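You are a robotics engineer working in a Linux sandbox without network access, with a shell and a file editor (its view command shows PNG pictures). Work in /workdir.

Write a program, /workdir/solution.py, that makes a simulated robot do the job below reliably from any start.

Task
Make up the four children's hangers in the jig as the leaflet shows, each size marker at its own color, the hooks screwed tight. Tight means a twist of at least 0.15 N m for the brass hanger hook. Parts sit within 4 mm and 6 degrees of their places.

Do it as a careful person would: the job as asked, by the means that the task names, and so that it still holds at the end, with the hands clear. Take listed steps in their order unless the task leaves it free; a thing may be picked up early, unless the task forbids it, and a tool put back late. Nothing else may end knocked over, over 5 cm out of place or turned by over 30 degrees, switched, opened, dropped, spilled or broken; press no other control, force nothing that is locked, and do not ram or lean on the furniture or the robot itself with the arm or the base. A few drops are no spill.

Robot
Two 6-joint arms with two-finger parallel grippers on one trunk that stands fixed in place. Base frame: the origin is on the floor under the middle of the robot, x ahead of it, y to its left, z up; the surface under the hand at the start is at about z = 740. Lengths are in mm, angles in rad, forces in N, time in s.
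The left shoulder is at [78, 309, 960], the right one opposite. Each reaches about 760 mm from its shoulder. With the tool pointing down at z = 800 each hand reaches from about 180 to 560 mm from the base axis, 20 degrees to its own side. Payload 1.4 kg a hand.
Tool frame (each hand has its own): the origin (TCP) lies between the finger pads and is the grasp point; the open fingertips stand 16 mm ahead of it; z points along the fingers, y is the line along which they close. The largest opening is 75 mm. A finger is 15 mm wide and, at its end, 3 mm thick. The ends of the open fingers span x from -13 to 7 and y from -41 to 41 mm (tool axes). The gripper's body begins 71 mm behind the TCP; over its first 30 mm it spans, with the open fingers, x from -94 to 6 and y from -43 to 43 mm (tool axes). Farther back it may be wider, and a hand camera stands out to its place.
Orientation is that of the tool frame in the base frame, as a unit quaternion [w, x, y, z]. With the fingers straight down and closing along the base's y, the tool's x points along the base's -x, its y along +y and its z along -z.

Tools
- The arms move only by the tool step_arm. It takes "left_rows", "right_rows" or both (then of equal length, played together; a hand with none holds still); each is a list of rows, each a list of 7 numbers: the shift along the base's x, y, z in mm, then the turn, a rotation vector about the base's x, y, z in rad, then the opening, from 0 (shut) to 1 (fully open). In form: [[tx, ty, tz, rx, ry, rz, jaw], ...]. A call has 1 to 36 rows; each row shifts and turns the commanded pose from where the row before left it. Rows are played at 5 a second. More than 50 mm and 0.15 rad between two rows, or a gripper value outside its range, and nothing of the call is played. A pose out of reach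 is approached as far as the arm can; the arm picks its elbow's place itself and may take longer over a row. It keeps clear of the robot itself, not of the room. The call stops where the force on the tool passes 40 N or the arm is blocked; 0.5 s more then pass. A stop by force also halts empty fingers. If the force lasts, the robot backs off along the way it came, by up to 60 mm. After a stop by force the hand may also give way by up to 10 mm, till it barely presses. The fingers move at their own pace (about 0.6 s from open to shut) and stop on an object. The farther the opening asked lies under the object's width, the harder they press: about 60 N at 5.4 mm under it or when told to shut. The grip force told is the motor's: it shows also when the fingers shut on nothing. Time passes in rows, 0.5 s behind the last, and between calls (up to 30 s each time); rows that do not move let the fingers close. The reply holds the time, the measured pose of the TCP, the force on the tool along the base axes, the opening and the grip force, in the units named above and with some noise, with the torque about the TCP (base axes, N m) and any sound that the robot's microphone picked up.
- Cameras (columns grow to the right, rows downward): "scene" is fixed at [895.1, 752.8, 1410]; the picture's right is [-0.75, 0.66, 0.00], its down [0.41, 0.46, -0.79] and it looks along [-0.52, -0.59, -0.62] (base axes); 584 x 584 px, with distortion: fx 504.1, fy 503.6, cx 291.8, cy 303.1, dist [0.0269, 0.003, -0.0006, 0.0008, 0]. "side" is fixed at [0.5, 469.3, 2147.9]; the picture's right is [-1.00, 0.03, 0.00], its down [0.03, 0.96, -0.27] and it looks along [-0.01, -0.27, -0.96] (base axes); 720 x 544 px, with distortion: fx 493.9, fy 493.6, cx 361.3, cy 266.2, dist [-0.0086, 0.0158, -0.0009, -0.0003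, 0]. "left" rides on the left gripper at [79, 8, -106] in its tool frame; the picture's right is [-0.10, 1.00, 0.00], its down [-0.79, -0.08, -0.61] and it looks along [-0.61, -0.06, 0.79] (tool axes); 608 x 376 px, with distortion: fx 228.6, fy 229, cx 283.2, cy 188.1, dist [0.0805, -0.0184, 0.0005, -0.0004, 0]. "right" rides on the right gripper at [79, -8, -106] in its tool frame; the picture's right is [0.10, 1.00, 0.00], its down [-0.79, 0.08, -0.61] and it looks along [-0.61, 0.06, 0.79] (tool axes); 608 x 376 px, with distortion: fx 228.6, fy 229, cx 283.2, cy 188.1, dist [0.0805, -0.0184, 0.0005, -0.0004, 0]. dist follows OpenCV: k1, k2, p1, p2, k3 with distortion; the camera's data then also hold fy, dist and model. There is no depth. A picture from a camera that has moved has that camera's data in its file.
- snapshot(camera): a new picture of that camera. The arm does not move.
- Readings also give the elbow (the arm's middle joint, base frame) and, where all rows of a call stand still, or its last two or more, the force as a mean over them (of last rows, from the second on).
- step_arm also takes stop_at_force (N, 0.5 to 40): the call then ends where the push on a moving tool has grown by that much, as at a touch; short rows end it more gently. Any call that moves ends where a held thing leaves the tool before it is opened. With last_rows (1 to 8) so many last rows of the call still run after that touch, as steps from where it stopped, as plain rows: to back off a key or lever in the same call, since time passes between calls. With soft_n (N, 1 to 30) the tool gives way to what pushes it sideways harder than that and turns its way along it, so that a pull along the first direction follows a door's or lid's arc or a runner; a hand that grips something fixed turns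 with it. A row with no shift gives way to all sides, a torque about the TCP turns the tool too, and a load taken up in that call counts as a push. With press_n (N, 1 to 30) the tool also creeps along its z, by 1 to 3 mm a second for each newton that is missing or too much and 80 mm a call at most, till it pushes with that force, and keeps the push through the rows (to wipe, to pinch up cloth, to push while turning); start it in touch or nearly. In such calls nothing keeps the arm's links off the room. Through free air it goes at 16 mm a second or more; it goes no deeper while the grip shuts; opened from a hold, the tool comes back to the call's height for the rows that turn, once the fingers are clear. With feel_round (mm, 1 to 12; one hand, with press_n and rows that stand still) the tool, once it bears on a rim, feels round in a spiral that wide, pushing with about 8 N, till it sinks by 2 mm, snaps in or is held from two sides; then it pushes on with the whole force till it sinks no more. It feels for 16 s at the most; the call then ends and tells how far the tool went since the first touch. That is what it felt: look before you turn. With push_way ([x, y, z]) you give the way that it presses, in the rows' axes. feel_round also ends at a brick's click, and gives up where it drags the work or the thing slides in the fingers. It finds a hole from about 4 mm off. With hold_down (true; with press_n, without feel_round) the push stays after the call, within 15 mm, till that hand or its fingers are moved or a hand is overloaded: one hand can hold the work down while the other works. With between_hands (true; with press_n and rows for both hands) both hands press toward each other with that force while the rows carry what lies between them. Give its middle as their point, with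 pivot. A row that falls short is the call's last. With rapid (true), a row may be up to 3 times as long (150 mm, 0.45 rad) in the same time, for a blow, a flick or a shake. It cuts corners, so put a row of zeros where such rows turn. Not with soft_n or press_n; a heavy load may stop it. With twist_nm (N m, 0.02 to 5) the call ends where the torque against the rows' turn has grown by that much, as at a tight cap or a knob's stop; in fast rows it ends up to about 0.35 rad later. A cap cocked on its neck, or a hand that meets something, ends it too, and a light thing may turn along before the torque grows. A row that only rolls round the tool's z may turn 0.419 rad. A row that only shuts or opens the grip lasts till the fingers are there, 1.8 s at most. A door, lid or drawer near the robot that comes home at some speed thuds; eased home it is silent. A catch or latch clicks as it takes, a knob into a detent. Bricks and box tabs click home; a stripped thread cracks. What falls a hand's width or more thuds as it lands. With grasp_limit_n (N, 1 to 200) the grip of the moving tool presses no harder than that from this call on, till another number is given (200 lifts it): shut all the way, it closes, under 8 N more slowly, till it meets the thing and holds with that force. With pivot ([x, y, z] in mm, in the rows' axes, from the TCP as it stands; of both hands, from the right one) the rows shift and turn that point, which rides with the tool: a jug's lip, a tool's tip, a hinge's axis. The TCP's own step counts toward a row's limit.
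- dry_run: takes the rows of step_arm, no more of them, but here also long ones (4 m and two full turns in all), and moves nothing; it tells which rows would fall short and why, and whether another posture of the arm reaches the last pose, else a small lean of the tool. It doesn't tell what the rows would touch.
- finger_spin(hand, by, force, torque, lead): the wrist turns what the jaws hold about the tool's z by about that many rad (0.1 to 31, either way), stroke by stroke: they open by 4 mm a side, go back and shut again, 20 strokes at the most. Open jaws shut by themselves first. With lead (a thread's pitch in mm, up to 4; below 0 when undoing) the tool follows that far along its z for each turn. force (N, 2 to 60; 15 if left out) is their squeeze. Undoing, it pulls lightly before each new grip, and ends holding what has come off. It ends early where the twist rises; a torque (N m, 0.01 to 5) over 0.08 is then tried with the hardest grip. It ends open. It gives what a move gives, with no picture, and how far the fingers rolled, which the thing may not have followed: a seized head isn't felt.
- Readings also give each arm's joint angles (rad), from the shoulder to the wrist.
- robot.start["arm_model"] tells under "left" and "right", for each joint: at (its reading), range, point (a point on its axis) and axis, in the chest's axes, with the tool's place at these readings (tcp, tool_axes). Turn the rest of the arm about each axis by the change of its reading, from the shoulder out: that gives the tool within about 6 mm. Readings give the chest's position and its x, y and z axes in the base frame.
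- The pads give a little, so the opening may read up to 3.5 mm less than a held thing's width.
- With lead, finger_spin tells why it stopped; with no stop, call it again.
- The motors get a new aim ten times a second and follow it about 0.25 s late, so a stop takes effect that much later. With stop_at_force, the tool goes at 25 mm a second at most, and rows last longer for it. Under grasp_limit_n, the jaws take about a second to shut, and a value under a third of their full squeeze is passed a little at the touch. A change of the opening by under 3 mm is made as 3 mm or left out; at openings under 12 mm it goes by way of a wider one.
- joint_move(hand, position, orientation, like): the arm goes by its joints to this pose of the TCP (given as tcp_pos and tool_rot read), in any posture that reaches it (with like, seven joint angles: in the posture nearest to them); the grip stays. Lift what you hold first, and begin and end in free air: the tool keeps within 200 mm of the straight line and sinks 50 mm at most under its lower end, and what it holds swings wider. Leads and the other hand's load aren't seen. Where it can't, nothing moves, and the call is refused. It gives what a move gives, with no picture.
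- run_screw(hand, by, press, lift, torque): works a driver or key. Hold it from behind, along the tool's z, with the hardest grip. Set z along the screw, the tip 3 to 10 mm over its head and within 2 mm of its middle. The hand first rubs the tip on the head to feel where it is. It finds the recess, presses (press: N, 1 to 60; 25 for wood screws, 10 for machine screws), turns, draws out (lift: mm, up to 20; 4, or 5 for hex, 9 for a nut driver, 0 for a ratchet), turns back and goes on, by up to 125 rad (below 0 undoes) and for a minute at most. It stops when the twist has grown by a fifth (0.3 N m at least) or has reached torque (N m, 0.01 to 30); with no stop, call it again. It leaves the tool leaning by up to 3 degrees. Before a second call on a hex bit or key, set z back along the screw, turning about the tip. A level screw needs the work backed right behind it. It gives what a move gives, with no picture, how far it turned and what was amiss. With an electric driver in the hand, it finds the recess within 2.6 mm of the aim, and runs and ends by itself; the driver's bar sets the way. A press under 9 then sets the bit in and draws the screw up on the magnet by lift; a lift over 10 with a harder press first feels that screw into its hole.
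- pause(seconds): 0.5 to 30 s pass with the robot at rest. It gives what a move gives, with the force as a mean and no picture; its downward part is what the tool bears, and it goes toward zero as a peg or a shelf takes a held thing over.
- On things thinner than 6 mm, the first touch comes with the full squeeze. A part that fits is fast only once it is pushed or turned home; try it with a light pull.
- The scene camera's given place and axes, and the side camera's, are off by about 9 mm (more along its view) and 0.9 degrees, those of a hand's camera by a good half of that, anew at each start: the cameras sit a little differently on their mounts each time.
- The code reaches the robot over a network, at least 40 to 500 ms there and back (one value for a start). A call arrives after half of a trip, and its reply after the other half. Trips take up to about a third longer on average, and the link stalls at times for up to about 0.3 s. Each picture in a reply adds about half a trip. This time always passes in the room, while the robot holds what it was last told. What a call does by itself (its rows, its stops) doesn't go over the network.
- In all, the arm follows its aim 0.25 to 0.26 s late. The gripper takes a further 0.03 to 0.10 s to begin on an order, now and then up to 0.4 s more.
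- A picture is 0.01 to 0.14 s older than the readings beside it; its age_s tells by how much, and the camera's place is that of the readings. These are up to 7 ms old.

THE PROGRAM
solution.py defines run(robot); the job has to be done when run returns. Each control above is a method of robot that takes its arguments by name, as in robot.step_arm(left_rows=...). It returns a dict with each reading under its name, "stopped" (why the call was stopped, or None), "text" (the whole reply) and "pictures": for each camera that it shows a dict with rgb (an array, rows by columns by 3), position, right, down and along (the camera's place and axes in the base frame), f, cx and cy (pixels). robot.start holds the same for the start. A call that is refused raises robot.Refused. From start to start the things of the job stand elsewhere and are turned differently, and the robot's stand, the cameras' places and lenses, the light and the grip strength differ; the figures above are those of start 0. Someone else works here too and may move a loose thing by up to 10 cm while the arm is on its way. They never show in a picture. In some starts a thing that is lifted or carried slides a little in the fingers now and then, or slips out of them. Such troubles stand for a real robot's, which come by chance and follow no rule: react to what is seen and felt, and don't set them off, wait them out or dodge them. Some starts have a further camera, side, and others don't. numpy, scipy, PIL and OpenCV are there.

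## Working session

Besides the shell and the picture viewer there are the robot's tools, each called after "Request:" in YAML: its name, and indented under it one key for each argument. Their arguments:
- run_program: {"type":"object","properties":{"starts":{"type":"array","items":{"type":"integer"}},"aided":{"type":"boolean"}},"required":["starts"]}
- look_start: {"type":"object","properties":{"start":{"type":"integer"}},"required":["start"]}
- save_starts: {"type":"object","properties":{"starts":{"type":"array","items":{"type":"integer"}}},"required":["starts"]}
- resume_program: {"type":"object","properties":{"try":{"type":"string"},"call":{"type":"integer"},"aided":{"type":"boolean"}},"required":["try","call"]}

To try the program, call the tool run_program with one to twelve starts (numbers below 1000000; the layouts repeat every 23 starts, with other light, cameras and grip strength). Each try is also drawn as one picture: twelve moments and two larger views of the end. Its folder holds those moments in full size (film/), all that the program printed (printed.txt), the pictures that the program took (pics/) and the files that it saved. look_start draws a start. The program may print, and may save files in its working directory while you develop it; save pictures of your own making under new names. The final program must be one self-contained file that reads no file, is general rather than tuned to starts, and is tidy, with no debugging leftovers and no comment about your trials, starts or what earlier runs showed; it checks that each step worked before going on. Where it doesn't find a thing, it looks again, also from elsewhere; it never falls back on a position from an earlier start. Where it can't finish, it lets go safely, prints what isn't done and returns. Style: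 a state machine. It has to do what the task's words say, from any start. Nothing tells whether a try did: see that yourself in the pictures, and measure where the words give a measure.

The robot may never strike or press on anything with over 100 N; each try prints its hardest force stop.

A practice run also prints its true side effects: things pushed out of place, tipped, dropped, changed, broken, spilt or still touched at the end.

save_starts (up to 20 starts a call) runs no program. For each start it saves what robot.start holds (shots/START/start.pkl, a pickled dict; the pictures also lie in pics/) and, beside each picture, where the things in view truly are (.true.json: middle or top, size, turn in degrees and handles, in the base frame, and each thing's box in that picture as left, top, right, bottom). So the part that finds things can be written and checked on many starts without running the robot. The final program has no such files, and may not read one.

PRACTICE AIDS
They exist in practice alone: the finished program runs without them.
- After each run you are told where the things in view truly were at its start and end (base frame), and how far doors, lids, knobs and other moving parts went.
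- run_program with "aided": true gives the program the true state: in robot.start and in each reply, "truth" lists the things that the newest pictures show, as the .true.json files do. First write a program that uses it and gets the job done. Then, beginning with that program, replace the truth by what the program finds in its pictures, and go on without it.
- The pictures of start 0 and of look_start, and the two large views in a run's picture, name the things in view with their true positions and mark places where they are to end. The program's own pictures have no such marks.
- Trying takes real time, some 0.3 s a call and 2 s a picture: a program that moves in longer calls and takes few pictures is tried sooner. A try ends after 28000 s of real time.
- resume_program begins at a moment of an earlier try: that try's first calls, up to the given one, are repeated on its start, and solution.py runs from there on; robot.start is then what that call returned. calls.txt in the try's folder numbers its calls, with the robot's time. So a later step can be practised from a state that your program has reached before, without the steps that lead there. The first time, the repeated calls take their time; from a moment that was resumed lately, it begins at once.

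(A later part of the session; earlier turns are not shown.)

View /workdir/tmp/m.png

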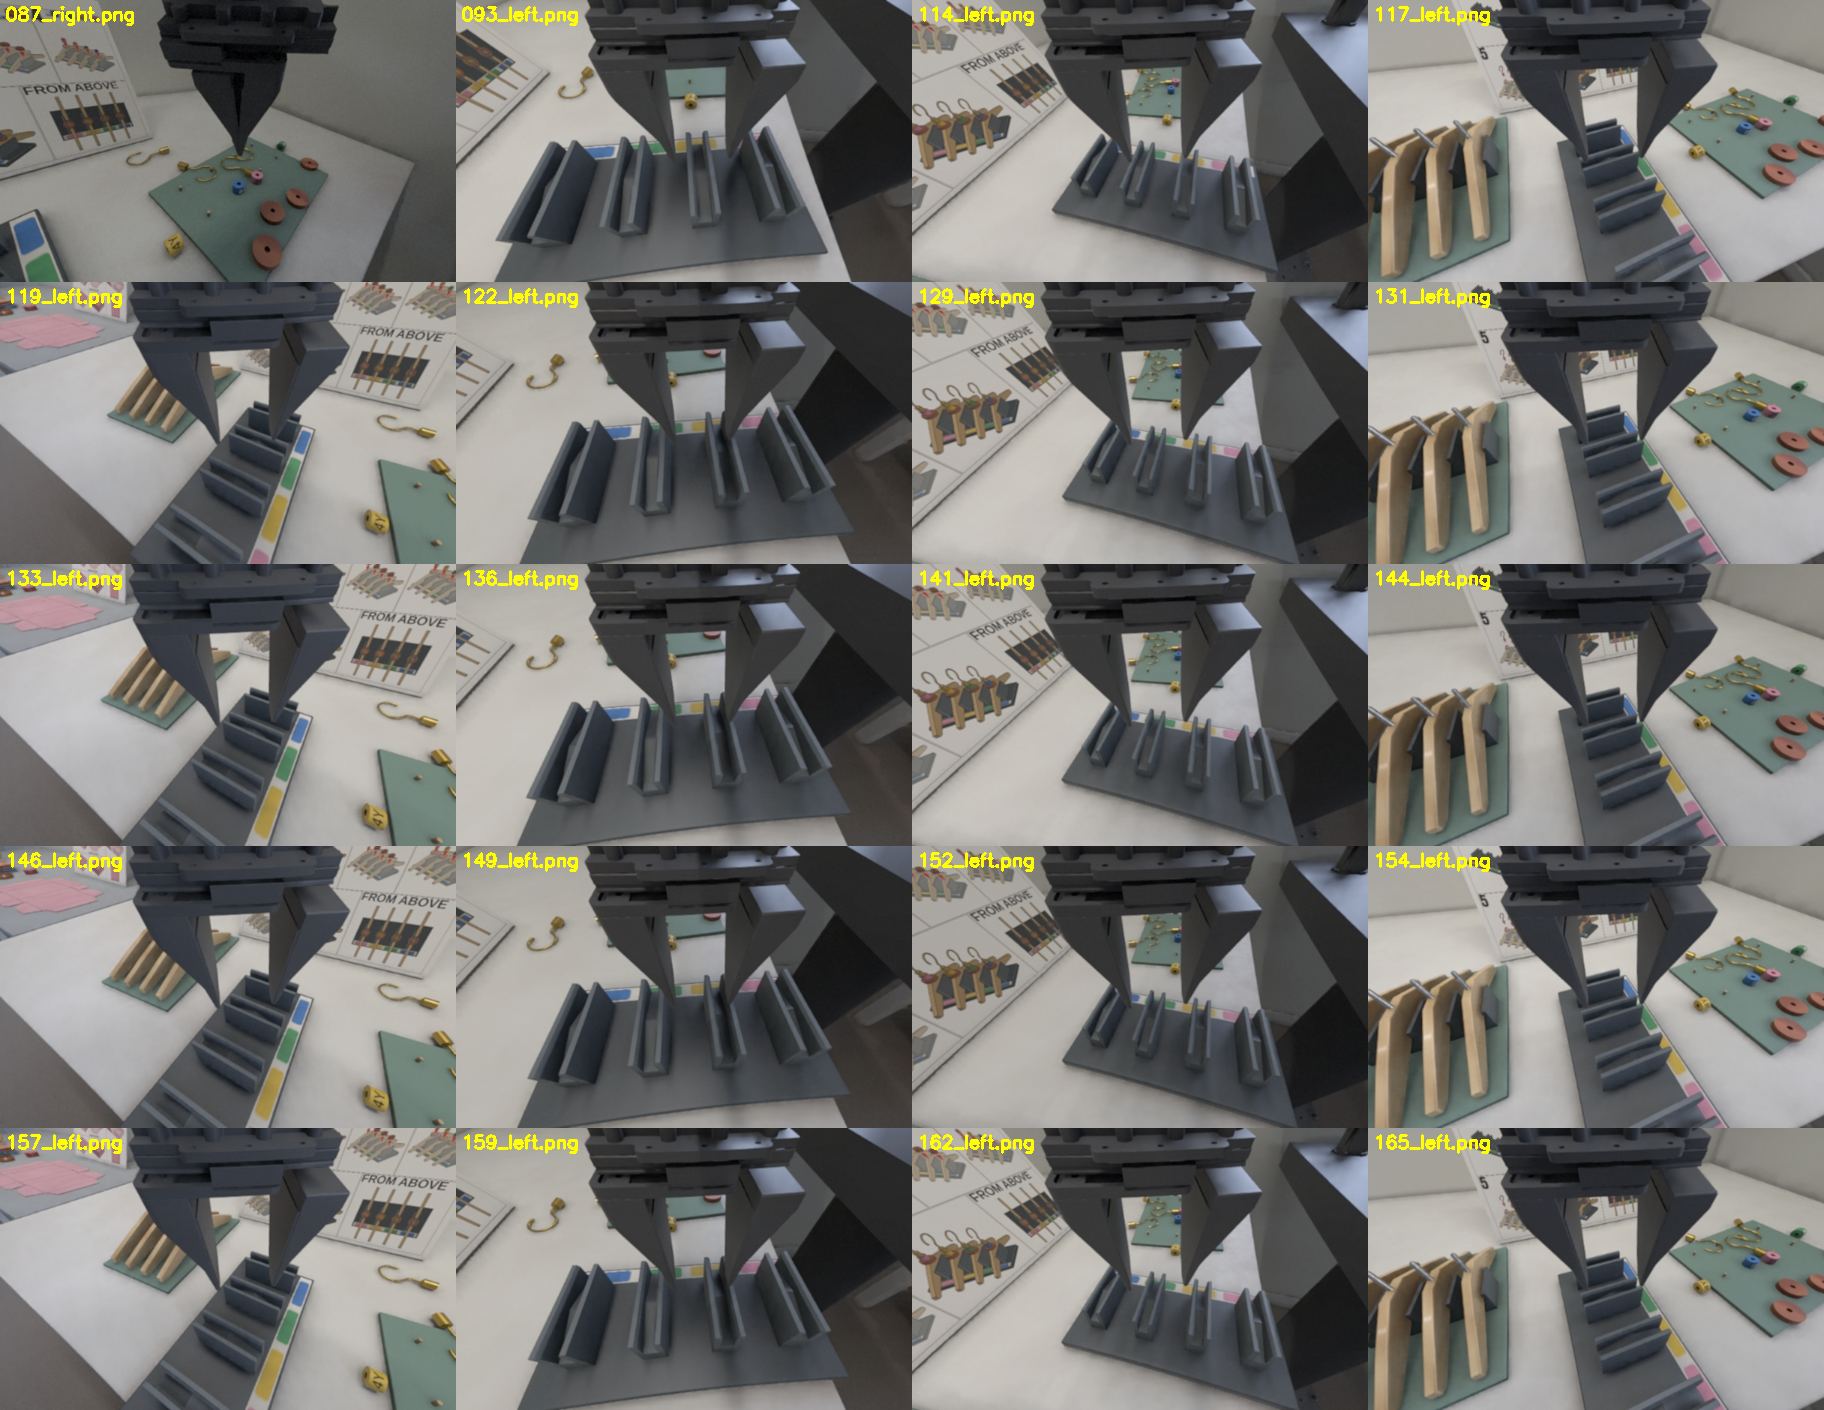

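```bash
cd /workdir && cat src/g_world.py src/m_job.py
```

```text
# ======================================================================================
# What is known of the work place
# ======================================================================================

# Grades, from 0 to 1, for how well the pictures bear a part out.
PLAUSIBLE, SURE = 0.42, 0.62


class Part:
    """A thing of the job. Its pose is kept against a fixture, so that it moves with what is learnt of that."""

    def __init__(self, kind, rig, anchor, frame, grade):
        self.kind, self.shape, self.rig = kind, SHAPES[kind], rig
        self.grade, self.slot, self.trials = grade, None, 0
        self.done, self.inverted, self.twist = False, False, 0.0
        self.put(frame, anchor)

    def put(self, frame, anchor=None):
        self.anchor = anchor or self.anchor
        self.local = inverse(self.rig.pose_of(self.anchor)) @ frame

    @property
    def pose(self):
        return self.rig.pose_of(self.anchor) @ self.local

    @property
    def at(self):
        return apply(self.pose, self.shape.middle)

    @property
    def solid(self):
        return self.shape, self.pose


class World:
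    def __init__(self):
        self.rig = Rig()
        self.arms, self.white = {}, {}
        self.parts, self.patches = [], []
        self.keep_out = [(Shape([box(150, 900, -700, 900, 0, 125, None, 60)]), pose(EZ * TABLE))]
        self.edge = self.jig_home = self.last_loss = None
        self.fallen = False

    def fixture(self, name):
        return self.rig.pose_of(name)

    def add(self, kind, anchor, frame, grade=0.0):
        self.parts.append(Part(kind, self.rig, anchor, frame, grade))
        return self.parts[-1]

    def standing(self):
        """The parts that no hand holds."""
        held = [arm.held for arm in self.arms.values()]
        return [part for part in self.parts if part not in held]

    def loose(self, kind=None):
        return [part for part in self.standing() if part.slot is None and kind in (None, part.kind)]

    def mounted(self):
        return [part for part in self.standing() if part.slot is not None]

    def stack(self, slot):
        """The parts of one hanger, from the body up."""
        return sorted([part for part in self.standing() if part.slot == slot], key=lambda part: part.at[2])

    def lose(self, part):
        self.parts.remove(part)
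        if part.grade > SURE:
            self.last_loss = part.at

    def sure_of(self, kind):
        return sum(part.kind == kind and part.grade > SURE for part in self.parts)

    def footprint(self, name, spacing=10.0):
        low, high = SHAPES[name].low, SHAPES[name].high
        return apply(self.fixture(name), Marks.rectangle(low[0], high[0], low[1], high[1], 0, "any", spacing).at)

    def mark_bounds(self, views):
        """The table's near edge, and a bound on the right beyond which a wall may stand."""
        rims = np.vstack([self.footprint(name) for name in ("rack", "mat")])
        self.edge = table_edge(views, rims[:, 0].min())
        wall = min([self.fixture("mat")[1, 3] - 335] + [part.at[1] - 75 for part in self.parts])
        self.keep_out = [(Shape([box(150, 900, wall - 100, wall, 0, 600, None, 200)]), pose(EZ * TABLE))]

    def solids(self, but=()):
        solids = [(PEGS_ALONE if name == "mat" else SHAPES[name], self.fixture(name)) for name in self.rig.fixtures if name not in but]
        return solids + [part.solid for part in self.standing() if part not in but]

    def obstacles(self, arm, but=()):
        others = [solid for other in self.arms.values() if other is not arm and other not in but for solid in other.solids()]
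        return self.keep_out + self.solids(but) + others

    def screens(self, rig, values):
        """The hanger bodies, which hide much of the fixtures; until they are found, they are taken to be in the rack."""
        bodies = [rig.pose_of(part.anchor, values) @ part.local for part in self.standing() if part.kind == "body"]
        if not self.parts and "rack" in rig.fixtures:
            bodies = [rig.pose_of("rack", values) @ pose((0, y, PLATE)) for y in RACK_SLOTS]
        return [(SHAPES["body"], frame) for frame in bodies]

    def learn(self, view):
        self.rig.learn(view, list(self.rig.fixtures), self.screens)

    def ground(self, points, rim=0.0):
        """The height of the table, or of a fixture's plate, under points; plates count as wider by `rim`."""
        heights = np.full(np.shape(points)[:-1], TABLE)
        for name in self.rig.fixtures:
            over = (np.abs(apply(inverse(self.fixture(name)), points)[..., :2]) < SHAPES[name].high[:2] + rim).all(-1)
            heights = np.where(over, TABLE + (JIG_PLATE if name == "jig" else PLATE), heights)
        return heights

    def headroom(self, solids, rim=1.5):
        """How high above the ground the lowest of these solids is."""
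        points = np.vstack([apply(frame, shape.points) for shape, frame in solids])
        points = points[points[:, 2] < points[:, 2].min() + JIG_PLATE]
        return float((points[:, 2] - self.ground(points, rim)).min())

    def likeness(self, view, kind):
        """For each pixel, from 0 to 1, how much its colour is that of this kind of part."""
        chroma = view.chroma - self.white[view.hand]
        shares, misses = [], []
        for ground in GROUND_HUES:
            way, rest = np.float32(HUES[kind]) - ground, chroma - ground
            shares.append(rest @ way / (way @ way))
            misses.append(np.abs(rest @ unit((way[1], -way[0]))))
        share = np.minimum(*shares)
        return np.float32(np.clip((share - 0.3) / 0.35, 0, 1) * np.clip((0.12 + 0.13 * share - np.minimum(*misses)) / 0.1, 0, 1))


# ======================================================================================
# Finding the fixtures
# ======================================================================================

def ground_map(view, image, z, xs, ys):
    """An image of the view laid out on a level at height z, and where the view shows that level."""
    points = np.stack(np.broadcast_arrays(xs[:, None], ys[None, :], float(z)), -1)
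    pixels, shown = view.locate(points)
    return view.sample(image, pixels), shown


def table_hue(views):
    """The colour cast of a camera, read from the bare table."""
    hues = []
    for view in views:
        image = np.dstack([view.chroma, view.smooth.mean(2)])
        values, shown = ground_map(view, image, TABLE, np.arange(330, 640, 6), np.arange(-400, 750, 6))
        values = values[shown]
        hues.append(values[values[:, 2] > np.median(values[:, 2]), :2])
    return np.median(np.vstack(hues), 0)


def table_edge(views, farthest):
    """The x at which the table begins: where the floor gives way to it, at the latest under the fixtures."""
    xs, ys = np.arange(140, farthest + 9, 3.0), np.arange(-150, 520, 10.0)
    rises, counts = 0.0, 0.5
    for view in views:
        bright, shown = ground_map(view, np.log(view.smooth.mean(2) + 8), TABLE, xs, ys)
        shown = shown[6:] & shown[:-6]
        rises, counts = rises + np.clip(bright[6:] - bright[:-6], -0.2, 0.8) * shown, counts + shown
    merit = (rises / counts).mean(1)
    return xs[3:-3][merit > 0.85 * merit.max()].max() if merit.max() > 0.2 else farthest


def scan_plate(view, name, count):
    """Likely places (merit, x, y, yaw) of a fixture's plate in a picture."""
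    step, shape = 4.0, SHAPES[name]
    xs, ys = np.arange(80, 880, step), np.arange(-560, 860, step)
    colours, shown = ground_map(view, np.log(view.smooth + 8), TABLE + PLATE, xs, ys)
    green = cv2.blur(colours @ np.float32([-0.5, 1, -0.5]), (3, 3))
    dark = -cv2.blur(colours.mean(2), (3, 3))
    layers = np.stack([green / 0.12, dark / 0.6] if name != "jig" else [dark / 0.6, (dark - 5 * green) / 0.6])
    rim = Marks.rectangle(shape.low[0], shape.high[0], shape.low[1], shape.high[1], 0, "any", 24)
    edge, found = 48, []
    size = len(xs) - 2 * edge, len(ys) - 2 * edge
    for yaw in np.arange(0, 180, 5) * DEG:
        merit = np.zeros(size, np.float32)
        for at, out in zip(rim.at, rim.out):
            probes = [np.round((turn(EZ * yaw) @ (at + out * k))[:2] / step).astype(int) + edge for k in (-10, 10)]
            inner, outer = (np.s_[..., i:i + size[0], j:j + size[1]] for i, j in probes)
            merit += np.clip((layers[inner] - layers[outer]).min(0), -0.3, 1) * (shown[inner] & shown[outer])
        i, j = np.unravel_index(merit.argmax(), size)
        found.append((merit[i, j] / len(rim), xs[i + edge], ys[j + edge], wrap(yaw, math.pi)))
    best = []
    for place in sorted(found, reverse=True):
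        if all(math.dist(place[1:3], other[1:3]) > 40 or abs(wrap(place[3] - other[3], math.pi)) > 15 * DEG for other in best):
            best.append(place)
    return best[:count]


def find_fixture(world, name, views, within):
    """Try the likeliest places of a fixture on these views and keep the one that agrees best.

    One that was known before is first tried near its old place, and is taken not to have been turned round."""
    shape = world.rig.shapes.get(name, PLAIN_JIG if name == "jig" else SHAPES[name])
    places = [(place, view) for view in views for place in scan_plate(view, name, 3) if within[0] < place[2] < within[1]]
    if name in world.rig.fixtures:
        old = world.rig.values[world.rig.fixtures[name]]
        places = [((*p[:3], old[2] + wrap(p[3] - old[2], math.pi)), view) for p, view in places]
        places = [((1.0, *old), view) for view in views[:1]] + places
    best, tried = (0.0, None, None), []
    for (_, x, y, yaw), source in sorted(places, key=lambda pair: -pair[0][0]):
        repeated = any(math.dist((x, y), t[:2]) < 25 and abs(wrap(yaw - t[2], math.pi)) < 8 * DEG for t in tried)
        if len(tried) >= 5 or best[0] > 0.6 or repeated:
            continue
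        tried.append((x, y, yaw))
        trial, copies = world.rig.copy(), [copy.copy(view) for view in sorted(views, key=lambda v: v is not source)]
        trial.place(name, shape, (x, y, yaw))
        for view in copies:
            trial.learn(view, list(trial.fixtures), world.screens)
        seen = [view.seen[name] for view in copies if name in view.seen]
        merit = sum(seen) / (len(seen) + 0.3)
        if merit > best[0]:
            best = merit, trial.values[trial.fixtures[name]], source
    if best[0] < 0.35:
        return False
    world.rig.place(name, shape, best[1])
    for view in sorted(views, key=lambda v: v is not best[2]):
        world.learn(view)
    return True


def read_patches(world, views):
    """Find the jig's strip, and which colour lies at each slot. Tells whether that is plain to see."""
    spots = np.array([[[(k * (x + dx), k * -57, JIG_PLATE) for dx in range(-20, 21, 8)] for x in SLOTS] for k in (1, -1)])
    votes = np.zeros((2, 4, 4))
    for view in views:
        pixels, shown = view.locate(apply(world.fixture("jig"), spots.reshape(8, -1, 3)))
        for k, colour in enumerate(COLOURS):
            votes[..., k] += (view.sample(world.likeness(view, colour), pixels) * shown).mean(1).reshape(2, 4)
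    readings = [(votes[side, range(4), order], side, order) for side in (0, 1) for order in itertools.permutations(range(4))]
    support, side, order = max(readings, key=lambda reading: reading[0].sum())
    if support.min() < 0.5:
        return False
    world.patches = [COLOURS[k] for k in order]
    world.rig.place("jig", SHAPES["jig"], world.rig.values[world.rig.fixtures["jig"]] + (0, 0, side * math.pi))
    return True


# ======================================================================================
# The job, as a state machine
# ======================================================================================

# Each arm first looks at these y from above, then at (y, yaw, pitch, roll) from many sides.
OVERVIEW = {"left": (520, 380, 230), "right": (-200, -60, 60)}
TOUR = {"left": [(480, 70, 0, 0), (480, 30, 20, 20), (400, -20, -12, -15), (200, -70, 5, -10), (60, -45, 25, 0),
                 (200, -10, -12, 18), (200, 60, 5, 0), (300, 0, 30, 0)],
        "right": [(120, 75, 10, 0), (100, 40, 25, 15), (-60, 25, -12, -18), (-100, 75, 0, 0), (-100, 0, 25, 0),
                  (-200, -20, -10, 18), (-150, -70, 5, 0), (-80, -40, 20, -15)]}
FIXTURES = {"jig": ("left", (0, 400)), "rack": ("left", (250, 800)), "mat": ("right", (-400, 150))}
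LAYERS = ("body", "ring", "size marker", "hook")
PATIENCE = 14


class Job:
    """Each state does one step, checks it, and returns the next state. A step that fails or is refused leads to `recover`."""

    def __init__(self, robot):
        self.robot, self.world = robot, World()
        self.left, self.right = (Arm(robot, hand, self.world) for hand in HANDS)
        self.resume = self.survey
        self.kind = self.slot = self.part = None
        self.attempts, self.given_up, self.inspected = collections.Counter(), set(), set()

    def run(self, state):
        while state:
            try:
                state = state()
            except Exception as setback:
                print("Setback: %s." % setback)
                self.attempts["setbacks"] += 1
                if self.attempts["setbacks"] > 6 * PATIENCE:
                    self.resume = self.finish
                state = self.recover if self.attempts["setbacks"] < 7 * PATIENCE else None

    def tires_of(self, what, patience=PATIENCE):
        self.attempts[what] += 1
        return self.attempts[what] > patience

    def nearer_arm(self, point):
        return self.left if point[1] > 40 else self.right

    def survey(self):
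        """Look the table over with both hand cameras, calibrate the arms on the fixtures, and find the parts."""
        if self.tires_of("survey", 3):
            return self.finish
        shift = 25 * (self.attempts["survey"] - 1)
        own, views = [], {hand: [] for hand in HANDS}
        for arm in (self.left, self.right):
            arm.jaws(WIDEST)
            sights = [((420, y), 330, (0, 0, 0)) for y in OVERVIEW[arm.hand]] + [((460, y), 290, angles) for y, *angles in TOUR[arm.hand]]
            for (x, y), distance, angles in sights:
                tool = arm.vantage(np.array([x + shift, y, TABLE]), distance + shift, *np.array(angles) * DEG)
                if tool is not None:
                    own += [arm.look()] * (arm.jaw > 0)
                    arm.travel(tool)
                    if arm.jaw > 0:
                        own.append(arm.look())
                        arm.shut(20)
                    views[arm.hand].append(arm.look())
            arm.park()
        self.take_in(own, views)
        self.left.margin = self.right.margin = 0.06
        self.resume = self.place_jig
        return self.place_jig

    def take_in(self, own, views):
        """Learn from the survey's views, of the hands' own fingers and of the table."""
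        world, every = self.world, views["left"] + views["right"]
        for view in own:
            world.rig.learn(view, ["fingers"])
        for name, (hand, within) in FIXTURES.items():
            groups = views[hand][:3], views[hand][3:]
            if name not in world.rig.fixtures and not any(find_fixture(world, name, group, within) for group in groups):
                raise Setback("the %s is not to be seen" % name)
        for view in every:
            world.learn(view)
        world.white = {hand: table_hue(views[hand]) for hand in HANDS}
        world.rig.refresh(every)
        if not read_patches(world, every):
            raise Setback("the colour patches are not to be seen")
        for view in own:
            world.rig.learn(view, ["fingers"])
        for view in every:
            world.learn(view)
        world.rig.refresh(every)
        for y in RACK_SLOTS:
            world.add("body", "rack", world.fixture("rack") @ pose((0, y, PLATE)))
        take_stock(world, [view for view in every if min(view.seen.values(), default=0) > 0.4])
        world.mark_bounds(every)
        trace("survey", world.patches, world.edge, [{k: round(q, 2) for k, q in view.seen.items()} for view in every[::4]])
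        trace(" | ".join("%s %s %d %.2f" % (part.kind, part.at.round(), tilt_of(part.pose) / DEG, part.grade) for part in world.parts))

    def place_jig(self):
        if self.attempts["jig"] and not find_again(self.left, "jig") and not self.tires_of("jig unseen", 2):
            raise Setback("the jig is not to be seen")
        goal = better_jig_place(self.world)
        if goal is None or self.tires_of("jig", 5):
            self.resume = self.choose
            return self.choose
        grip = jig_grip(self.left, goal)
        if grip is None:
            raise Setback("the jig cannot be reached")
        slide_jig(self.left, grip, goal)
        return self.place_jig

    def needs(self):
        """What is still to be mounted, as (layer, slot), in the leaflet's order and the far slots first."""
        world = self.world
        for layer in range(len(LAYERS)):
            origin = world.fixture("rack")[:3, 3] if layer == 0 else arm_base("left")
            for slot in sorted(range(len(SLOTS)), key=lambda k: -norm(slot_poses(world, k)[0][:3, 3] - origin)):
                stack = world.stack(slot)
                if len(stack) <= layer or not stack[layer].done:
                    yield layer, slot

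    def choose(self):
        world = self.world
        need = next((need for need in self.needs() if need[1] not in self.given_up), None)
        if need is None:
            return self.inspect
        layer, self.slot = need
        if self.tires_of(need):
            self.given_up.add(self.slot)
            return self.choose
        self.kind = world.patches[self.slot] if layer == 2 else LAYERS[layer]
        trace("==", self.kind, self.slot, self.attempts[need])
        if len(world.stack(self.slot)) > layer:
            self.part = world.stack(self.slot)[layer]
            return self.check
        clear = gap([part.solid for part in world.loose(self.kind)], [part.solid for part in world.stack(self.slot)], 5.0) >= 5
        if layer > 0 and clear and is_askew(world, self.slot, 5.0, 3.5) and not self.tires_of(("askew", self.slot), 3):
            return self.align
        goal = slot_poses(world, self.slot)[0][:3, 3] if layer == 0 else arm_base("left")
        self.part = min(world.loose(self.kind), default=None,
                        key=lambda part: norm(part.at - goal) / 100 + part.trials + 3 * (part.grade < SURE) - 2 * (part is self.part))
        return self.seek if self.part is None else self.examine

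    def seek(self):
        """Look for a missing part: first where one was last lost, then all over the table."""
        world, random = self.world, np.random.default_rng(self.attempts["seek"])
        self.attempts["seek"] += 1
        places = [np.r_[x, y, TABLE] + np.r_[random.uniform(-40, 40, 2), 0] for x in (370, 590) for y in (-260, -80, 90, 270, 480)]
        if world.last_loss is not None:
            near = np.r_[world.last_loss[:2], TABLE]
            places = [near] + sorted(places, key=lambda place: norm(place - near))
        known, world.fallen = world.sure_of(self.kind), False
        for count, place in enumerate(places):
            if count == 1:
                find_again(self.nearer_arm(world.fixture(home_of(self.kind))[:3, 3]), home_of(self.kind))
            take_stock(world, look_round(self.nearer_arm(place), place, 270.0, (-45, 0, 45)), [self.kind], place)
            if world.sure_of(self.kind) > known:
                break
        return self.choose

    def examine(self):
        """Measure the chosen part. A marker's top is told by its print, and is to end on top unless turning it over fails."""
        world, part = self.world, self.part
        arm = self.left if upright(part) and norm((part.at - arm_base("left"))[:2]) < 530 else self.nearer_arm(part.at)
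        views = look_round(arm, part.at)
        take_stock(world, views, [part.kind], part.at)
        if part not in world.parts:
            return self.choose
        if part.kind in COLOURS:
            part.put(at_rest(world, part.kind, part.pose))
            part.inverted = is_upside_down(arm, part, views)
            if part.inverted and not self.tires_of(("turn over", part.kind), 5):
                part.put(part.pose @ TURNED_OVER)
        return self.fetch

    def fetch(self):
        """Get the part into the left hand as it is to be mounted, or else bring it a step nearer to that."""
        part, slot, left, right = self.part, self.slot, self.left, self.right
        if upright(part):
            grip = best_grip(left, part, mounting_grips(part.kind), lambda g: mounting_pose(left, part.kind, g.hold, slot) is not None)
            if grip:
                pick(left, part, grip)
                return self.mount
        grip = best_grip(right, part, offering_grips(part.kind), lambda g: meeting(right, left, part.kind, g.hold, slot) is not None)
        if grip:
            pick(right, part, grip)
            return self.pass_on
        if carry(part, self.nearer_arm(part.at)):
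            part.trials += self.tires_of(("carry", self.kind, slot), 1)
            return self.choose
        return self.make_room

    def make_room(self):
        """The part cannot be taken where it is: draw it nearer, carry a neighbour off, or shove it clear."""
        part, arm = self.part, self.nearer_arm(self.part.at)
        others = [(gap([other.solid], [part.solid], 45.0), other) for other in self.world.loose() if other is not part and other.kind != "body"]
        neighbours = [other for room, other in sorted(others, key=lambda pair: pair[0]) if room < 45]
        if part.kind == "hook" and rake(arm, part) or any(carry(other, arm) for other in neighbours):
            return self.choose
        if part.kind in DISCS and any(shove(hand, part) for hand in either_arm(arm)):
            return self.choose
        raise Setback("there is no way to take the %s" % part.kind)

    def pass_on(self):
        plan = meeting(self.right, self.left, self.kind, self.right.hold, self.slot)
        if plan is None:
            raise Setback("the %s cannot be passed on as it is held" % self.kind)
        hand_over(self.right, self.left, *plan)
        return self.mount

    def mount(self):
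        self.left.make_way(slot_poses(self.world, self.slot)[0][:3, 3])
        {"body": seat_body, "hook": start_hook}.get(self.kind, thread_disc)(self.left, self.slot)
        self.part.grade = 1.0
        return self.screw if self.kind == "hook" else self.check

    def screw(self):
        screw_hook(self.left, self.slot)
        return self.check

    def check(self):
        """Look at the part just mounted. One that is not home counts as loose again; a hook is screwed on."""
        world, part, slot = self.world, self.part, self.slot
        views = look_at_hanger(self.left, slot, (-55, 0, 55) if part.kind in ("body", "hook") else (-45, 45))
        if part.kind == "body":
            seen = measure_hanger(world, slot, views) > 0.35
            part.done = seen and (len(world.stack(slot)) > 1 or not is_askew(world, slot, 2.5 + 0.4 * part.trials, 4.0))
        else:
            measure_on_stud(world, part, views)
            measure_hanger(world, slot, views, IN_SLOT / 2)
            height = measure_on_stud(world, part, views)
            seen = height is not None
            part.done = seen and height < 2.5 and (part.twist > TWIST or part.kind != "hook")
        if not seen:
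            for gone in world.stack(slot)[world.stack(slot).index(part):]:
                world.lose(gone)
            return self.seek
        if not part.done and part.kind == "hook":
            return self.screw
        if not part.done:
            part.slot, part.trials = None, part.trials + 1
        return self.choose

    def align(self):
        self.part = None
        if not any(straighten(arm, self.slot) for arm in (self.left, self.right)):
            raise Setback("the hanger cannot be reached")
        measure_hanger(self.world, self.slot, look_at_hanger(self.left, self.slot))
        return self.choose

    def inspect(self):
        """Look at each finished hanger once more, and have one straightened that has shifted in its slot."""
        world = self.world
        for self.slot in set(range(len(SLOTS))) - self.given_up - self.inspected:
            if measure_hanger(world, self.slot, look_at_hanger(self.left, self.slot)) < 0.35:
                world.stack(self.slot)[0].done = False
                return self.choose
            if is_askew(world, self.slot, 2.2, 3.0) and not self.tires_of(("inspect", self.slot), 3):
                return self.align
            self.inspected.add(self.slot)
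        return self.put_jig_back

    def jig_is_out(self):
        return self.world.jig_home is not None and displacement(self.world.fixture("jig"), self.world.jig_home) > 1

    def put_jig_back(self):
        """Slide the jig back to where it stood; the hangers are then looked over again."""
        if not self.jig_is_out() or self.tires_of("jig back", 8):
            return self.finish
        for goal, arm in ((goal, arm) for goal in ways_back(self.world) for arm in (self.left, self.right)):
            grip = jig_grip(arm, goal)
            if grip is not None:
                self.part = None
                self.inspected.clear()
                find_again(arm, "jig")
                slide_jig(arm, grip, goal)
                find_again(self.left, "jig")
                return self.inspect
        return self.finish

    def free_hands(self):
        """Put down what is held, open what is shut on something, and lift the hands."""
        for arm in sorted((self.right, self.left), key=lambda arm: arm.held is not None):
            if arm.held and not self.tires_of(("put down", self.attempts["setbacks"] // 3), 2):
                back_off(arm, 25.0)
                set_down(arm)
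            if arm.held:
                put_down_anyhow(arm)
            if arm.jaw == 0:
                arm.jaws(arm.opening + 16)
            if arm.tool[2, 3] < TABLE + 130 or arm.clearance(arm.tool, self.world.solids(), enough=25.0) < 25:
                back_off(arm, max(HOVER, TABLE + 135 - arm.tool[2, 3]))

    def recover(self):
        if self.part:
            self.part.trials += 1
        self.free_hands()
        if self.resume != self.choose:
            return self.resume
        find_again(self.left, "jig")
        return self.seek if self.world.fallen else self.choose

    def finish(self):
        self.resume = self.finish
        self.free_hands()
        self.right.park()
        self.left.park()

    def report(self):
        if not self.world.patches:
            return print("Not done: the jig, the rack and the mat were not all found, so nothing was mounted.")
        for layer, slot in self.needs():
            print("Not done: the %s at the %s patch." % (LAYERS[layer], self.world.patches[slot]))
        crooked = [slot for slot in self.inspected if is_askew(self.world, slot, 4.0, 6.0)]
        for slot in crooked:
            print("Not done: the hanger at the %s patch does not sit straight." % self.world.patches[slot])
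        inverted = [part for part in self.world.mounted() if part.inverted]
        for part in inverted:
            print("Not done: the %s size marker is upside down." % part.kind)
        if self.jig_is_out():
            print("Not done: the jig is not back where it stood.")
        if not any(self.needs()) and not crooked and not inverted:
            twists = ", ".join("%.2f" % self.world.stack(slot)[-1].twist for slot in range(len(SLOTS)))
            print("All four hangers are made up; their hooks are tight at %s N m." % twists)


def run(robot):
    job = Job(robot)
    job.run(job.survey)
    job.report()
```

```bash
cd /workdir && ./build.sh "UNTIL=lambda job,name: job.attempts['setbacks']>5 or job.robot.t>330" && cat src/e_rig.py && grep -n "def find_again" -A32 src/j_skills.py && grep -n "def look_round" -A28 src/j_skills.py
```

```text
# ======================================================================================
# Calibration: the arms' errors and the fixtures' places, from the hand cameras' pictures
# ======================================================================================

class View(Picture):
    """A hand camera's picture together with the state of its arm."""

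    numbers = itertools.count()

    def __init__(self, data, hand, opening, load=None):
        super().__init__(data)
        self.hand, self.opening, self.load = hand, opening, load
        self.tool = self.told @ inverse(MOUNT[hand])
        self.joints = backward(hand, self.tool, reached=True)
        self.number, self.give = next(View.numbers), np.zeros(6)
        self.seen = {}

    def fingers(self):
        return [(FINGERS[k], self.tool @ pose(EY * k * self.opening / 2)) for k in (-1, 1)]

    def mask_gripper(self, grow, fingers=True, load=True):
        back = inverse(self.camera)
        self.blind = self.cover(PALM, back @ self.tool, grow)
        for shape, place in self.fingers() if fingers else []:
            self.blind |= self.cover(shape, back @ place, grow)
        if load and self.load:
            self.blind |= self.cover(self.load[0], back @ self.tool @ self.load[1], grow + 3)


class Rig:
    """A Gaussian belief about each arm (errors of its joints, its stand and its camera's mount) and the fixtures (x, y, yaw)."""

    JOINTS, STAND, CAMERA = slice(0, 14), slice(14, 20), slice(20, 26)
    USUAL = np.r_[[0.0] * 6, np.array([0.045, 0.06, 0.5, 0.8, 0.12, 0, 0, 0]) * DEG, 0, 0, -1.8, 0, -0.8 * DEG, 0, [0.0] * 6]
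    ARM = np.r_[np.array([0.5, 0.6, 0.6, 2.3, 1.5, 3.2, 0.03, 0.1, 0.2, 0.3, 0.08, 0.8, 3.5, 0.4]) * DEG,
                9, 6, 2, np.array([0.25, 0.3, 0.1]) * DEG, [3.8] * 3, [0.3 * DEG] * 3]
    STRETCHED = np.array([[1, 0, 0, 0, 0, 0], [0, -0.47, 1, -0.3, 0, 0], [0, 0, 0, 1, 0, 0]]).T
    GIVE = np.array([0.07, 0.07, 0.07, 0.09, 0.09, 0.15]) * DEG
    PLACE = np.array([20.0, 20.0, 5 * DEG])
    PIXEL = 0.8

    def __init__(self):
        size = len(self.ARM)
        self.index = {hand: np.arange(size) + k * size for k, hand in enumerate(HANDS)}
        self.usual, self.spread = np.tile(self.USUAL, 2), np.tile(self.ARM, 2)
        self.values, self.sureness = self.usual, np.diag(self.spread ** -2.0)
        self.fixtures, self.shapes, self.lessons = {}, {}, {}
        self.give = {hand: np.zeros(6) for hand in HANDS}

    def copy(self):
        twin = copy.copy(self)
        vars(twin).update({name: value.copy() for name, value in vars(self).items()})
        return twin

    def place(self, name, shape, guess, spread=PLACE):
        """Begin a new belief about where a fixture stands."""
        self.fixtures[name], self.shapes[name] = np.arange(3) + len(self.values), shape
        self.usual, self.spread, self.values = np.r_[self.usual, guess], np.r_[self.spread, spread], np.r_[self.values, guess]
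        self.solve()

    def pose_of(self, name, values=None):
        x, y, yaw = (self.values if values is None else values)[self.fixtures[name]]
        return flat_pose(x, y, TABLE, yaw)

    def bends(self, hand, joints):
        """How much each error term bends each joint: offsets, sag, the wrist's play, and what grows as the arm stretches."""
        torques, stretch = gravity_torques(hand, joints), max(0.0, 1.5 - joints[2]) ** 2
        return np.c_[np.eye(6), np.diag(torques)[:, 1:5], np.eye(6)[5] * np.clip(torques[5] / 0.05, -1, 1), self.STRETCHED * stretch]

    def joint_errors(self, hand, joints):
        return self.bends(hand, joints) @ self.values[self.index[hand][self.JOINTS]] + self.give[hand]

    def stand(self, hand, values):
        """How an arm is displaced as a whole."""
        return nudge(pose(arm_base(hand)), values[self.index[hand][self.STAND]]) @ pose(-arm_base(hand))

    def tool_at(self, hand, joints):
        """The tool's true pose at these joint readings."""
        return self.stand(hand, self.values) @ forward(hand, joints + self.joint_errors(hand, joints))[0]

    def true_tool(self, hand, read):
        joints = backward(hand, read)
        return read if joints is None else self.tool_at(hand, joints)

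    def read_joints(self, hand, tool):
        """The joint readings at which the tool truly has this pose; None if there are none."""
        read = true = backward(hand, inverse(self.stand(hand, self.values)) @ tool)
        for _ in range(0 if true is None else 2 if true[2] > 1.3 else 5):
            read = true - self.joint_errors(hand, read)
        return read

    def set_view(self, view, values):
        """Put the view where these values say; gives the twists of its tool and of its camera alone, per value."""
        own, bends, stand = self.index[view.hand], self.bends(view.hand, view.joints), self.stand(view.hand, values)
        tool, points, axes = forward(view.hand, view.joints + bends @ values[own[self.JOINTS]] + view.give)
        view.tool = stand @ tool
        view.camera = view.tool @ nudge(MOUNT[view.hand], values[own[self.CAMERA]])
        arm, mount = np.zeros((2, 6, len(values) + 6))
        arm[:, -6:] = twist_about(apply(stand, points), axes @ stand[:3, :3].T).T
        arm[:, own[self.JOINTS]] = arm[:, -6:] @ bends
        arm[:, own[self.STAND]] = twists_at(apply(stand, arm_base(view.hand)))
        mount[:, own[self.CAMERA]] = twists_at(view.eye, view.camera[:3, :3])
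        return arm, mount

    def refresh(self, views):
        for view in views:
            self.set_view(view, self.values)

    def targets(self, view, values, names, screens):
        """For each name: its marks in this view, and their twist against the camera per value."""
        arm, mount = self.set_view(view, values)
        result = {}
        for name in names:
            if name == "fingers":
                pair = view.fingers()
                result[name] = Marks.join([view.visible(*pair[k], [pair[1 - k]]) for k in (0, 1)]), -mount
            else:
                frame, own = self.pose_of(name, values), np.zeros_like(arm)
                own[:, self.fixtures[name]] = twists_at(frame[:3, 3])[:, [0, 1, 5]]
                others = [(self.shapes[n], self.pose_of(n, values)) for n in self.fixtures if n != name]
                result[name] = view.visible(self.shapes[name], frame, others + screens(self, values)), own - arm - mount
        return {name: pair for name, pair in result.items() if len(pair[0]) >= 25}

    def solve(self):
        """Weigh all lessons together; one that is at odds with the rest counts for less."""
        size = len(self.values)
        lessons = [(np.pad(rows, ((0, 0), (0, size - rows.shape[1]))), sides) for rows, sides in self.lessons.values()]
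        for strictness in (0.0, 0.05, 0.3, 0.3):
            self.sureness, evidence = np.diag(self.spread ** -2.0), self.usual / self.spread ** 2
            for rows, sides in lessons:
                weight = 1 / (1 + strictness * np.mean((rows @ self.values - sides) ** 2)) ** 1.5
                self.sureness += weight * rows.T @ rows
                evidence += weight * rows.T @ sides
            self.values = np.linalg.solve(self.sureness, evidence)

    def search(self, view, names, screens, state, spread, random):
        """Where the belief is vague, move the state to the best of many trial alignments."""
        for name in names:
            view.give = state[-6:]
            target = self.targets(view, state[:-6], [name], screens).get(name)
            if target is None:
                continue
            marks, twists = target
            marks = marks[marks.tint.any(1)]
            marks = marks[::max(1, len(marks) // 90)]
            cover = twists @ spread @ twists.T
            trials = random.multivariate_normal(np.zeros(6), cover, 1200, method="eigh")
            moves = view.project(marks.at + trials[:40, None, :3] + np.cross(trials[:40, None, 3:], marks.at)) - view.project(marks.at)
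            doubt = math.sqrt(np.mean(moves ** 2)) if len(marks) > 15 else 0.0
            if doubt < 1.2:
                continue
            width, best, scale = float(np.clip(0.5 * doubt, 2, 10)), np.zeros((1, 6)), 1.0
            for _ in range(5):
                tried = np.vstack([best, best[random.integers(len(best), size=len(trials))] + trials * scale])
                merit = view.contrast(marks, tried, width)
                best = tried[np.argsort(-merit)[:10]]
                trials = random.permutation(trials)[:500]
                width, scale = max(1.5, 0.62 * width), 0.55 * scale
            if merit.max() > 0.3:
                gain = spread @ twists.T @ np.linalg.inv(cover + 1e-9 * np.diag(np.diag(cover)))
                state = state + gain @ best[0]
                spread = spread - 0.97 * gain @ twists @ spread
        return state

    def align(self, view, names, screens, state, prior):
        """Lay the fixtures on the view's edges. Gives a merit, how well each agrees, and equations for the state."""
        mean, seen = np.r_[self.values, np.zeros(6)], {}
        for span in (4, 3, 2.5, 2, 2):
            view.give = state[-6:]
            rows, sides, merit, seen = [np.zeros((0, len(mean)))], [np.zeros(0)], 0.0, {}
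            for name, (marks, twists) in self.targets(view, state[:-6], names, screens).items():
                errors, slopes, weights = view.match(marks, span)
                seen[name] = agreement(errors, weights)
                merit += seen[name] * math.sqrt(len(marks))
                if span > 2 or seen[name] > 0.38:
                    roots = np.sqrt(weights / (1 + weights.sum() / 150)) / self.PIXEL
                    q, r = np.linalg.qr(twist_slopes(marks, slopes) * roots[:, None])
                    rows.append(r @ twists)
                    sides.append(rows[-1] @ state - q.T @ (errors * roots))
            rows, sides = np.vstack(rows), np.concatenate(sides)
            state = np.linalg.solve(prior + rows.T @ rows, prior @ mean + rows.T @ sides)
        return merit, seen, rows, sides

    def learn(self, view, names, screens=lambda rig, values: []):
        """Align the view with these fixtures and keep what it shows. view.seen tells how well each agreed."""
        starts = [] if view.number not in self.lessons else [np.r_[self.values, view.give]]
        self.lessons.pop(view.number, None)
        self.solve()
        mean, random, results = np.r_[self.values, np.zeros(6)], np.random.default_rng(view.number), []
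        self.set_view(view, self.values)
        view.mask_gripper(4, "fingers" not in names)
        for doubt in (1.3, 1.3, 2.0, 3.0):
            prior = np.pad(self.sureness / doubt ** 2, (0, 6))
            prior[-6:, -6:] = np.diag((2 * doubt * self.GIVE) ** -2.0)
            state = starts.pop() if starts else self.search(view, random.permutation(names), screens, mean, np.linalg.inv(prior), random)
            results.append(self.align(view, names, screens, state, prior))
            if min(results[-1][1].values(), default=1) > 0.52:
                break
        _, view.seen, rows, sides = max(results, key=lambda result: result[0])
        play = rows[:, -6:] * self.GIVE
        whiten = np.linalg.inv(np.linalg.cholesky(np.eye(len(rows)) + play @ play.T))
        if len(rows):
            self.lessons[view.number] = whiten @ rows[:, :-6], whiten @ sides
            self.solve()
        view.give = self.GIVE * (play.T @ whiten.T @ whiten @ (sides - rows[:, :-6] @ self.values))
        self.give[view.hand] = view.give
        self.set_view(view, self.values)
        view.mask_gripper(3)
29:def find_again(arm, name):
30-    """Measure a fixture where it is believed to be, or else search round there. Tells whether it was seen."""
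31-    before = arm.world.fixture(name)
32-    views = look_round(arm, before[:3, 3] + EZ * 20, 270.0, (-55, 0, 50))
33-    trace("seen", name, [view.seen for view in views], show(before, arm.world.fixture(name)))
34-    if views and np.median([view.seen.get(name, 0) for view in views]) > 0.42:
35-        return True
36-    return find_fixture(arm.world, name, views, (before[1, 3] - 150, before[1, 3] + 150))
37-
38-
39-def look_again(arm, part):
40-    """Measure a part once more from where the hand is; it has to be about where it was."""
41-    view = arm.observe()
42-    spread = SAME_LEVEL / (6 if part.kind == "body" else 1)
43-    frame, agreed = best_fit(*part.solid, [view], spread, arm.world.solids([part]), (5, 3, 2, 2))
44-    trace("  again", part.kind, agreed, apply(frame, part.shape.middle) - part.at, view.seen)
45-    if agreed < (0.25 if part.kind == "hook" else 0.35) - 0.03 * min(part.trials, 2):
46-        raise Setback("the %s is not where it was" % part.kind)
47-    part.put(shifted(part.pose, apply(frame, part.shape.middle) - part.at) if part.kind in DISCS else frame)
48-
49-
50-def is_upside_down(arm, part, views):
51-    """Whether a marker's z is its foot. Where these views leave that open, it is read from lower down."""
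52-    verdict = reads_upright(arm.world, part, views)
53-    for side, pitch in ((0, 28), (-60, 28), (60, 28), (0, -15)):
54-        if -0.3 < verdict < 0.2:
55-            tool = arm.vantage(part.at, 150.0, arm.bearing(part.at) + side * DEG, pitch * DEG)
56-            if tool is not None and arm.route(tool) is not None:
57-                arm.travel(tool)
58-                views = views + [arm.observe()]
59-                verdict = reads_upright(arm.world, part, views)
60-    return verdict < -0.12 * part.pose[2, 2]
61-
12:def look_round(arm, point, distance=210.0, sides=(-40, 40)):
13-    """Views of a point from several sides. One that shows no fixture to align it with is tried again from farther off."""
14-    views = {}
15-    arm.make_way(point)
16-    for side in sorted(sides, key=lambda s: abs(wrap(arm.bearing(point) + s * DEG - heading(-arm.tool[:3, 0])))):
17-        for farther in (0, 100):
18-            tool = arm.vantage(point, distance + farther, arm.bearing(point) + side * DEG, 8 * DEG)
19-            if tool is not None and arm.route(tool) is not None:
20-                arm.travel(tool)
21-                view = arm.observe()
22-                views.setdefault(side, view)
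23-                if max(view.seen.values(), default=0) > 0.38:
24-                    views[side] = view
25-                    break
26-    return list(views.values())
27-
28-
29-def find_again(arm, name):
30-    """Measure a fixture where it is believed to be, or else search round there. Tells whether it was seen."""
31-    before = arm.world.fixture(name)
32-    views = look_round(arm, before[:3, 3] + EZ * 20, 270.0, (-55, 0, 50))
33-    trace("seen", name, [view.seen for view in views], show(before, arm.world.fixture(name)))
34-    if views and np.median([view.seen.get(name, 0) for view in views]) > 0.42:
35-        return True
36-    return find_fixture(arm.world, name, views, (before[1, 3] - 150, before[1, 3] + 150))
37-
38-
39-def look_again(arm, part):
40-    """Measure a part once more from where the hand is; it has to be about where it was."""
```

Request:
run_program:
  starts: [215]
  aided: true

```text
start 215: the program ran to its end; ended at 342 s after 185 calls; force stops 0; side effects: hanger body1 is still touched; picture: runs/043_start215/film.png
truly, at the start (base frame, mm): hanger jig middle [419.0, 209.0, 771.0], turned 10.0 degrees; hanger body middle [503.0, 523.0, 795.0], turned 5.0 degrees; cedar ring middle [336.0, -27.0, 752.0], turned 25.0 degrees; pink size marker middle [430.0, -106.0, 756.0], turned 64.0 degrees; hanger body middle [506.0, 484.0, 795.0], turned 5.0 degrees; cedar ring middle [366.0, -75.0, 752.0], turned 99.0 degrees; yellow size marker middle [415.0, 55.0, 750.0], turned -176.0 degrees; hanger body middle [510.0, 444.0, 795.0], turned 5.0 degrees; cedar ring middle [358.0, -129.0, 752.0], turned -177.0 degrees; green size marker middle [479.0, -248.0, 750.0], turned 16.0 degrees; hanger body middle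 [513.0, 404.0, 795.0], turned 5.0 degrees; cedar ring middle [395.0, -234.0, 752.0], turned 40.0 degrees; blue size marker middle [434.0, -64.0, 756.0], turned -81.0 degrees; brass hanger hook middle [627.0, 19.0, 745.0], turned 172.0 degrees; brass hanger hook middle [520.0, -33.0, 750.0], turned -63.0 degrees; brass hanger hook middle [480.0, -101.0, 753.0], turned 98.0 degrees
truly, at the end (base frame, mm): hanger jig middle [386.0, 217.0, 771.0], turned 2.0 degrees; hanger body middle [503.0, 523.0, 795.0], turned 5.0 degrees; cedar ring middle [336.0, -27.0, 752.0], turned 25.0 degrees; pink size marker middle [430.0, -106.0, 756.0], turned 64.0 degrees; hanger body middle [505.0, 482.0, 832.0], turned 5.0 degrees; cedar ring middle [366.0, -75.0, 752.0], turned 99.0 degrees; yellow size marker middle [415.0, 55.0, 750.0], turned -176.0 degrees; hanger body middle [353.0, 217.0, 803.0], turned -88.0 degrees; cedar ring middle [358.0, -129.0, 752.0], turned -177.0 degrees; green size marker middle [479.0, -248.0, 750.0], turned 16.0 degrees; hanger body middle [287.0, 215.0, 803.0], turned -88.0 degrees; cedar ring middle [395.0, -234.0, 752.0], turned 40.0 degrees; blue size marker middle [434.0, -64.0, 756.0], turned -81.0 degrees; brass hanger hook middle [627.0, 19.0, 745.0], turned 172.0 degrees; brass hanger hook middle [520.0, -33.0, 750.0], turned -63.0 degrees; brass hanger hook middle [480.0, -101.0, 753.0], turned 98.0 degrees
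Not done: the body at the green patch.
Not done: the body at the blue patch.
Not done: the ring at the blue patch.
Not done: the ring at the green patch.
Not done: the ring at the yellow patch.
Not done: the ring at the pink patch.
Not done: the size marker at the blue patch.
Not done: the size marker at the green patch.
Not done: the size marker at the yellow patch.
Not done: the size marker at the pink patch.
Not done: the hook at the blue patch.
Not done: the hook at the green patch.
Not done: the hook at the yellow patch.
Not done: the hook at the pink patch.
Not done: the jig is not back where it stood.
```

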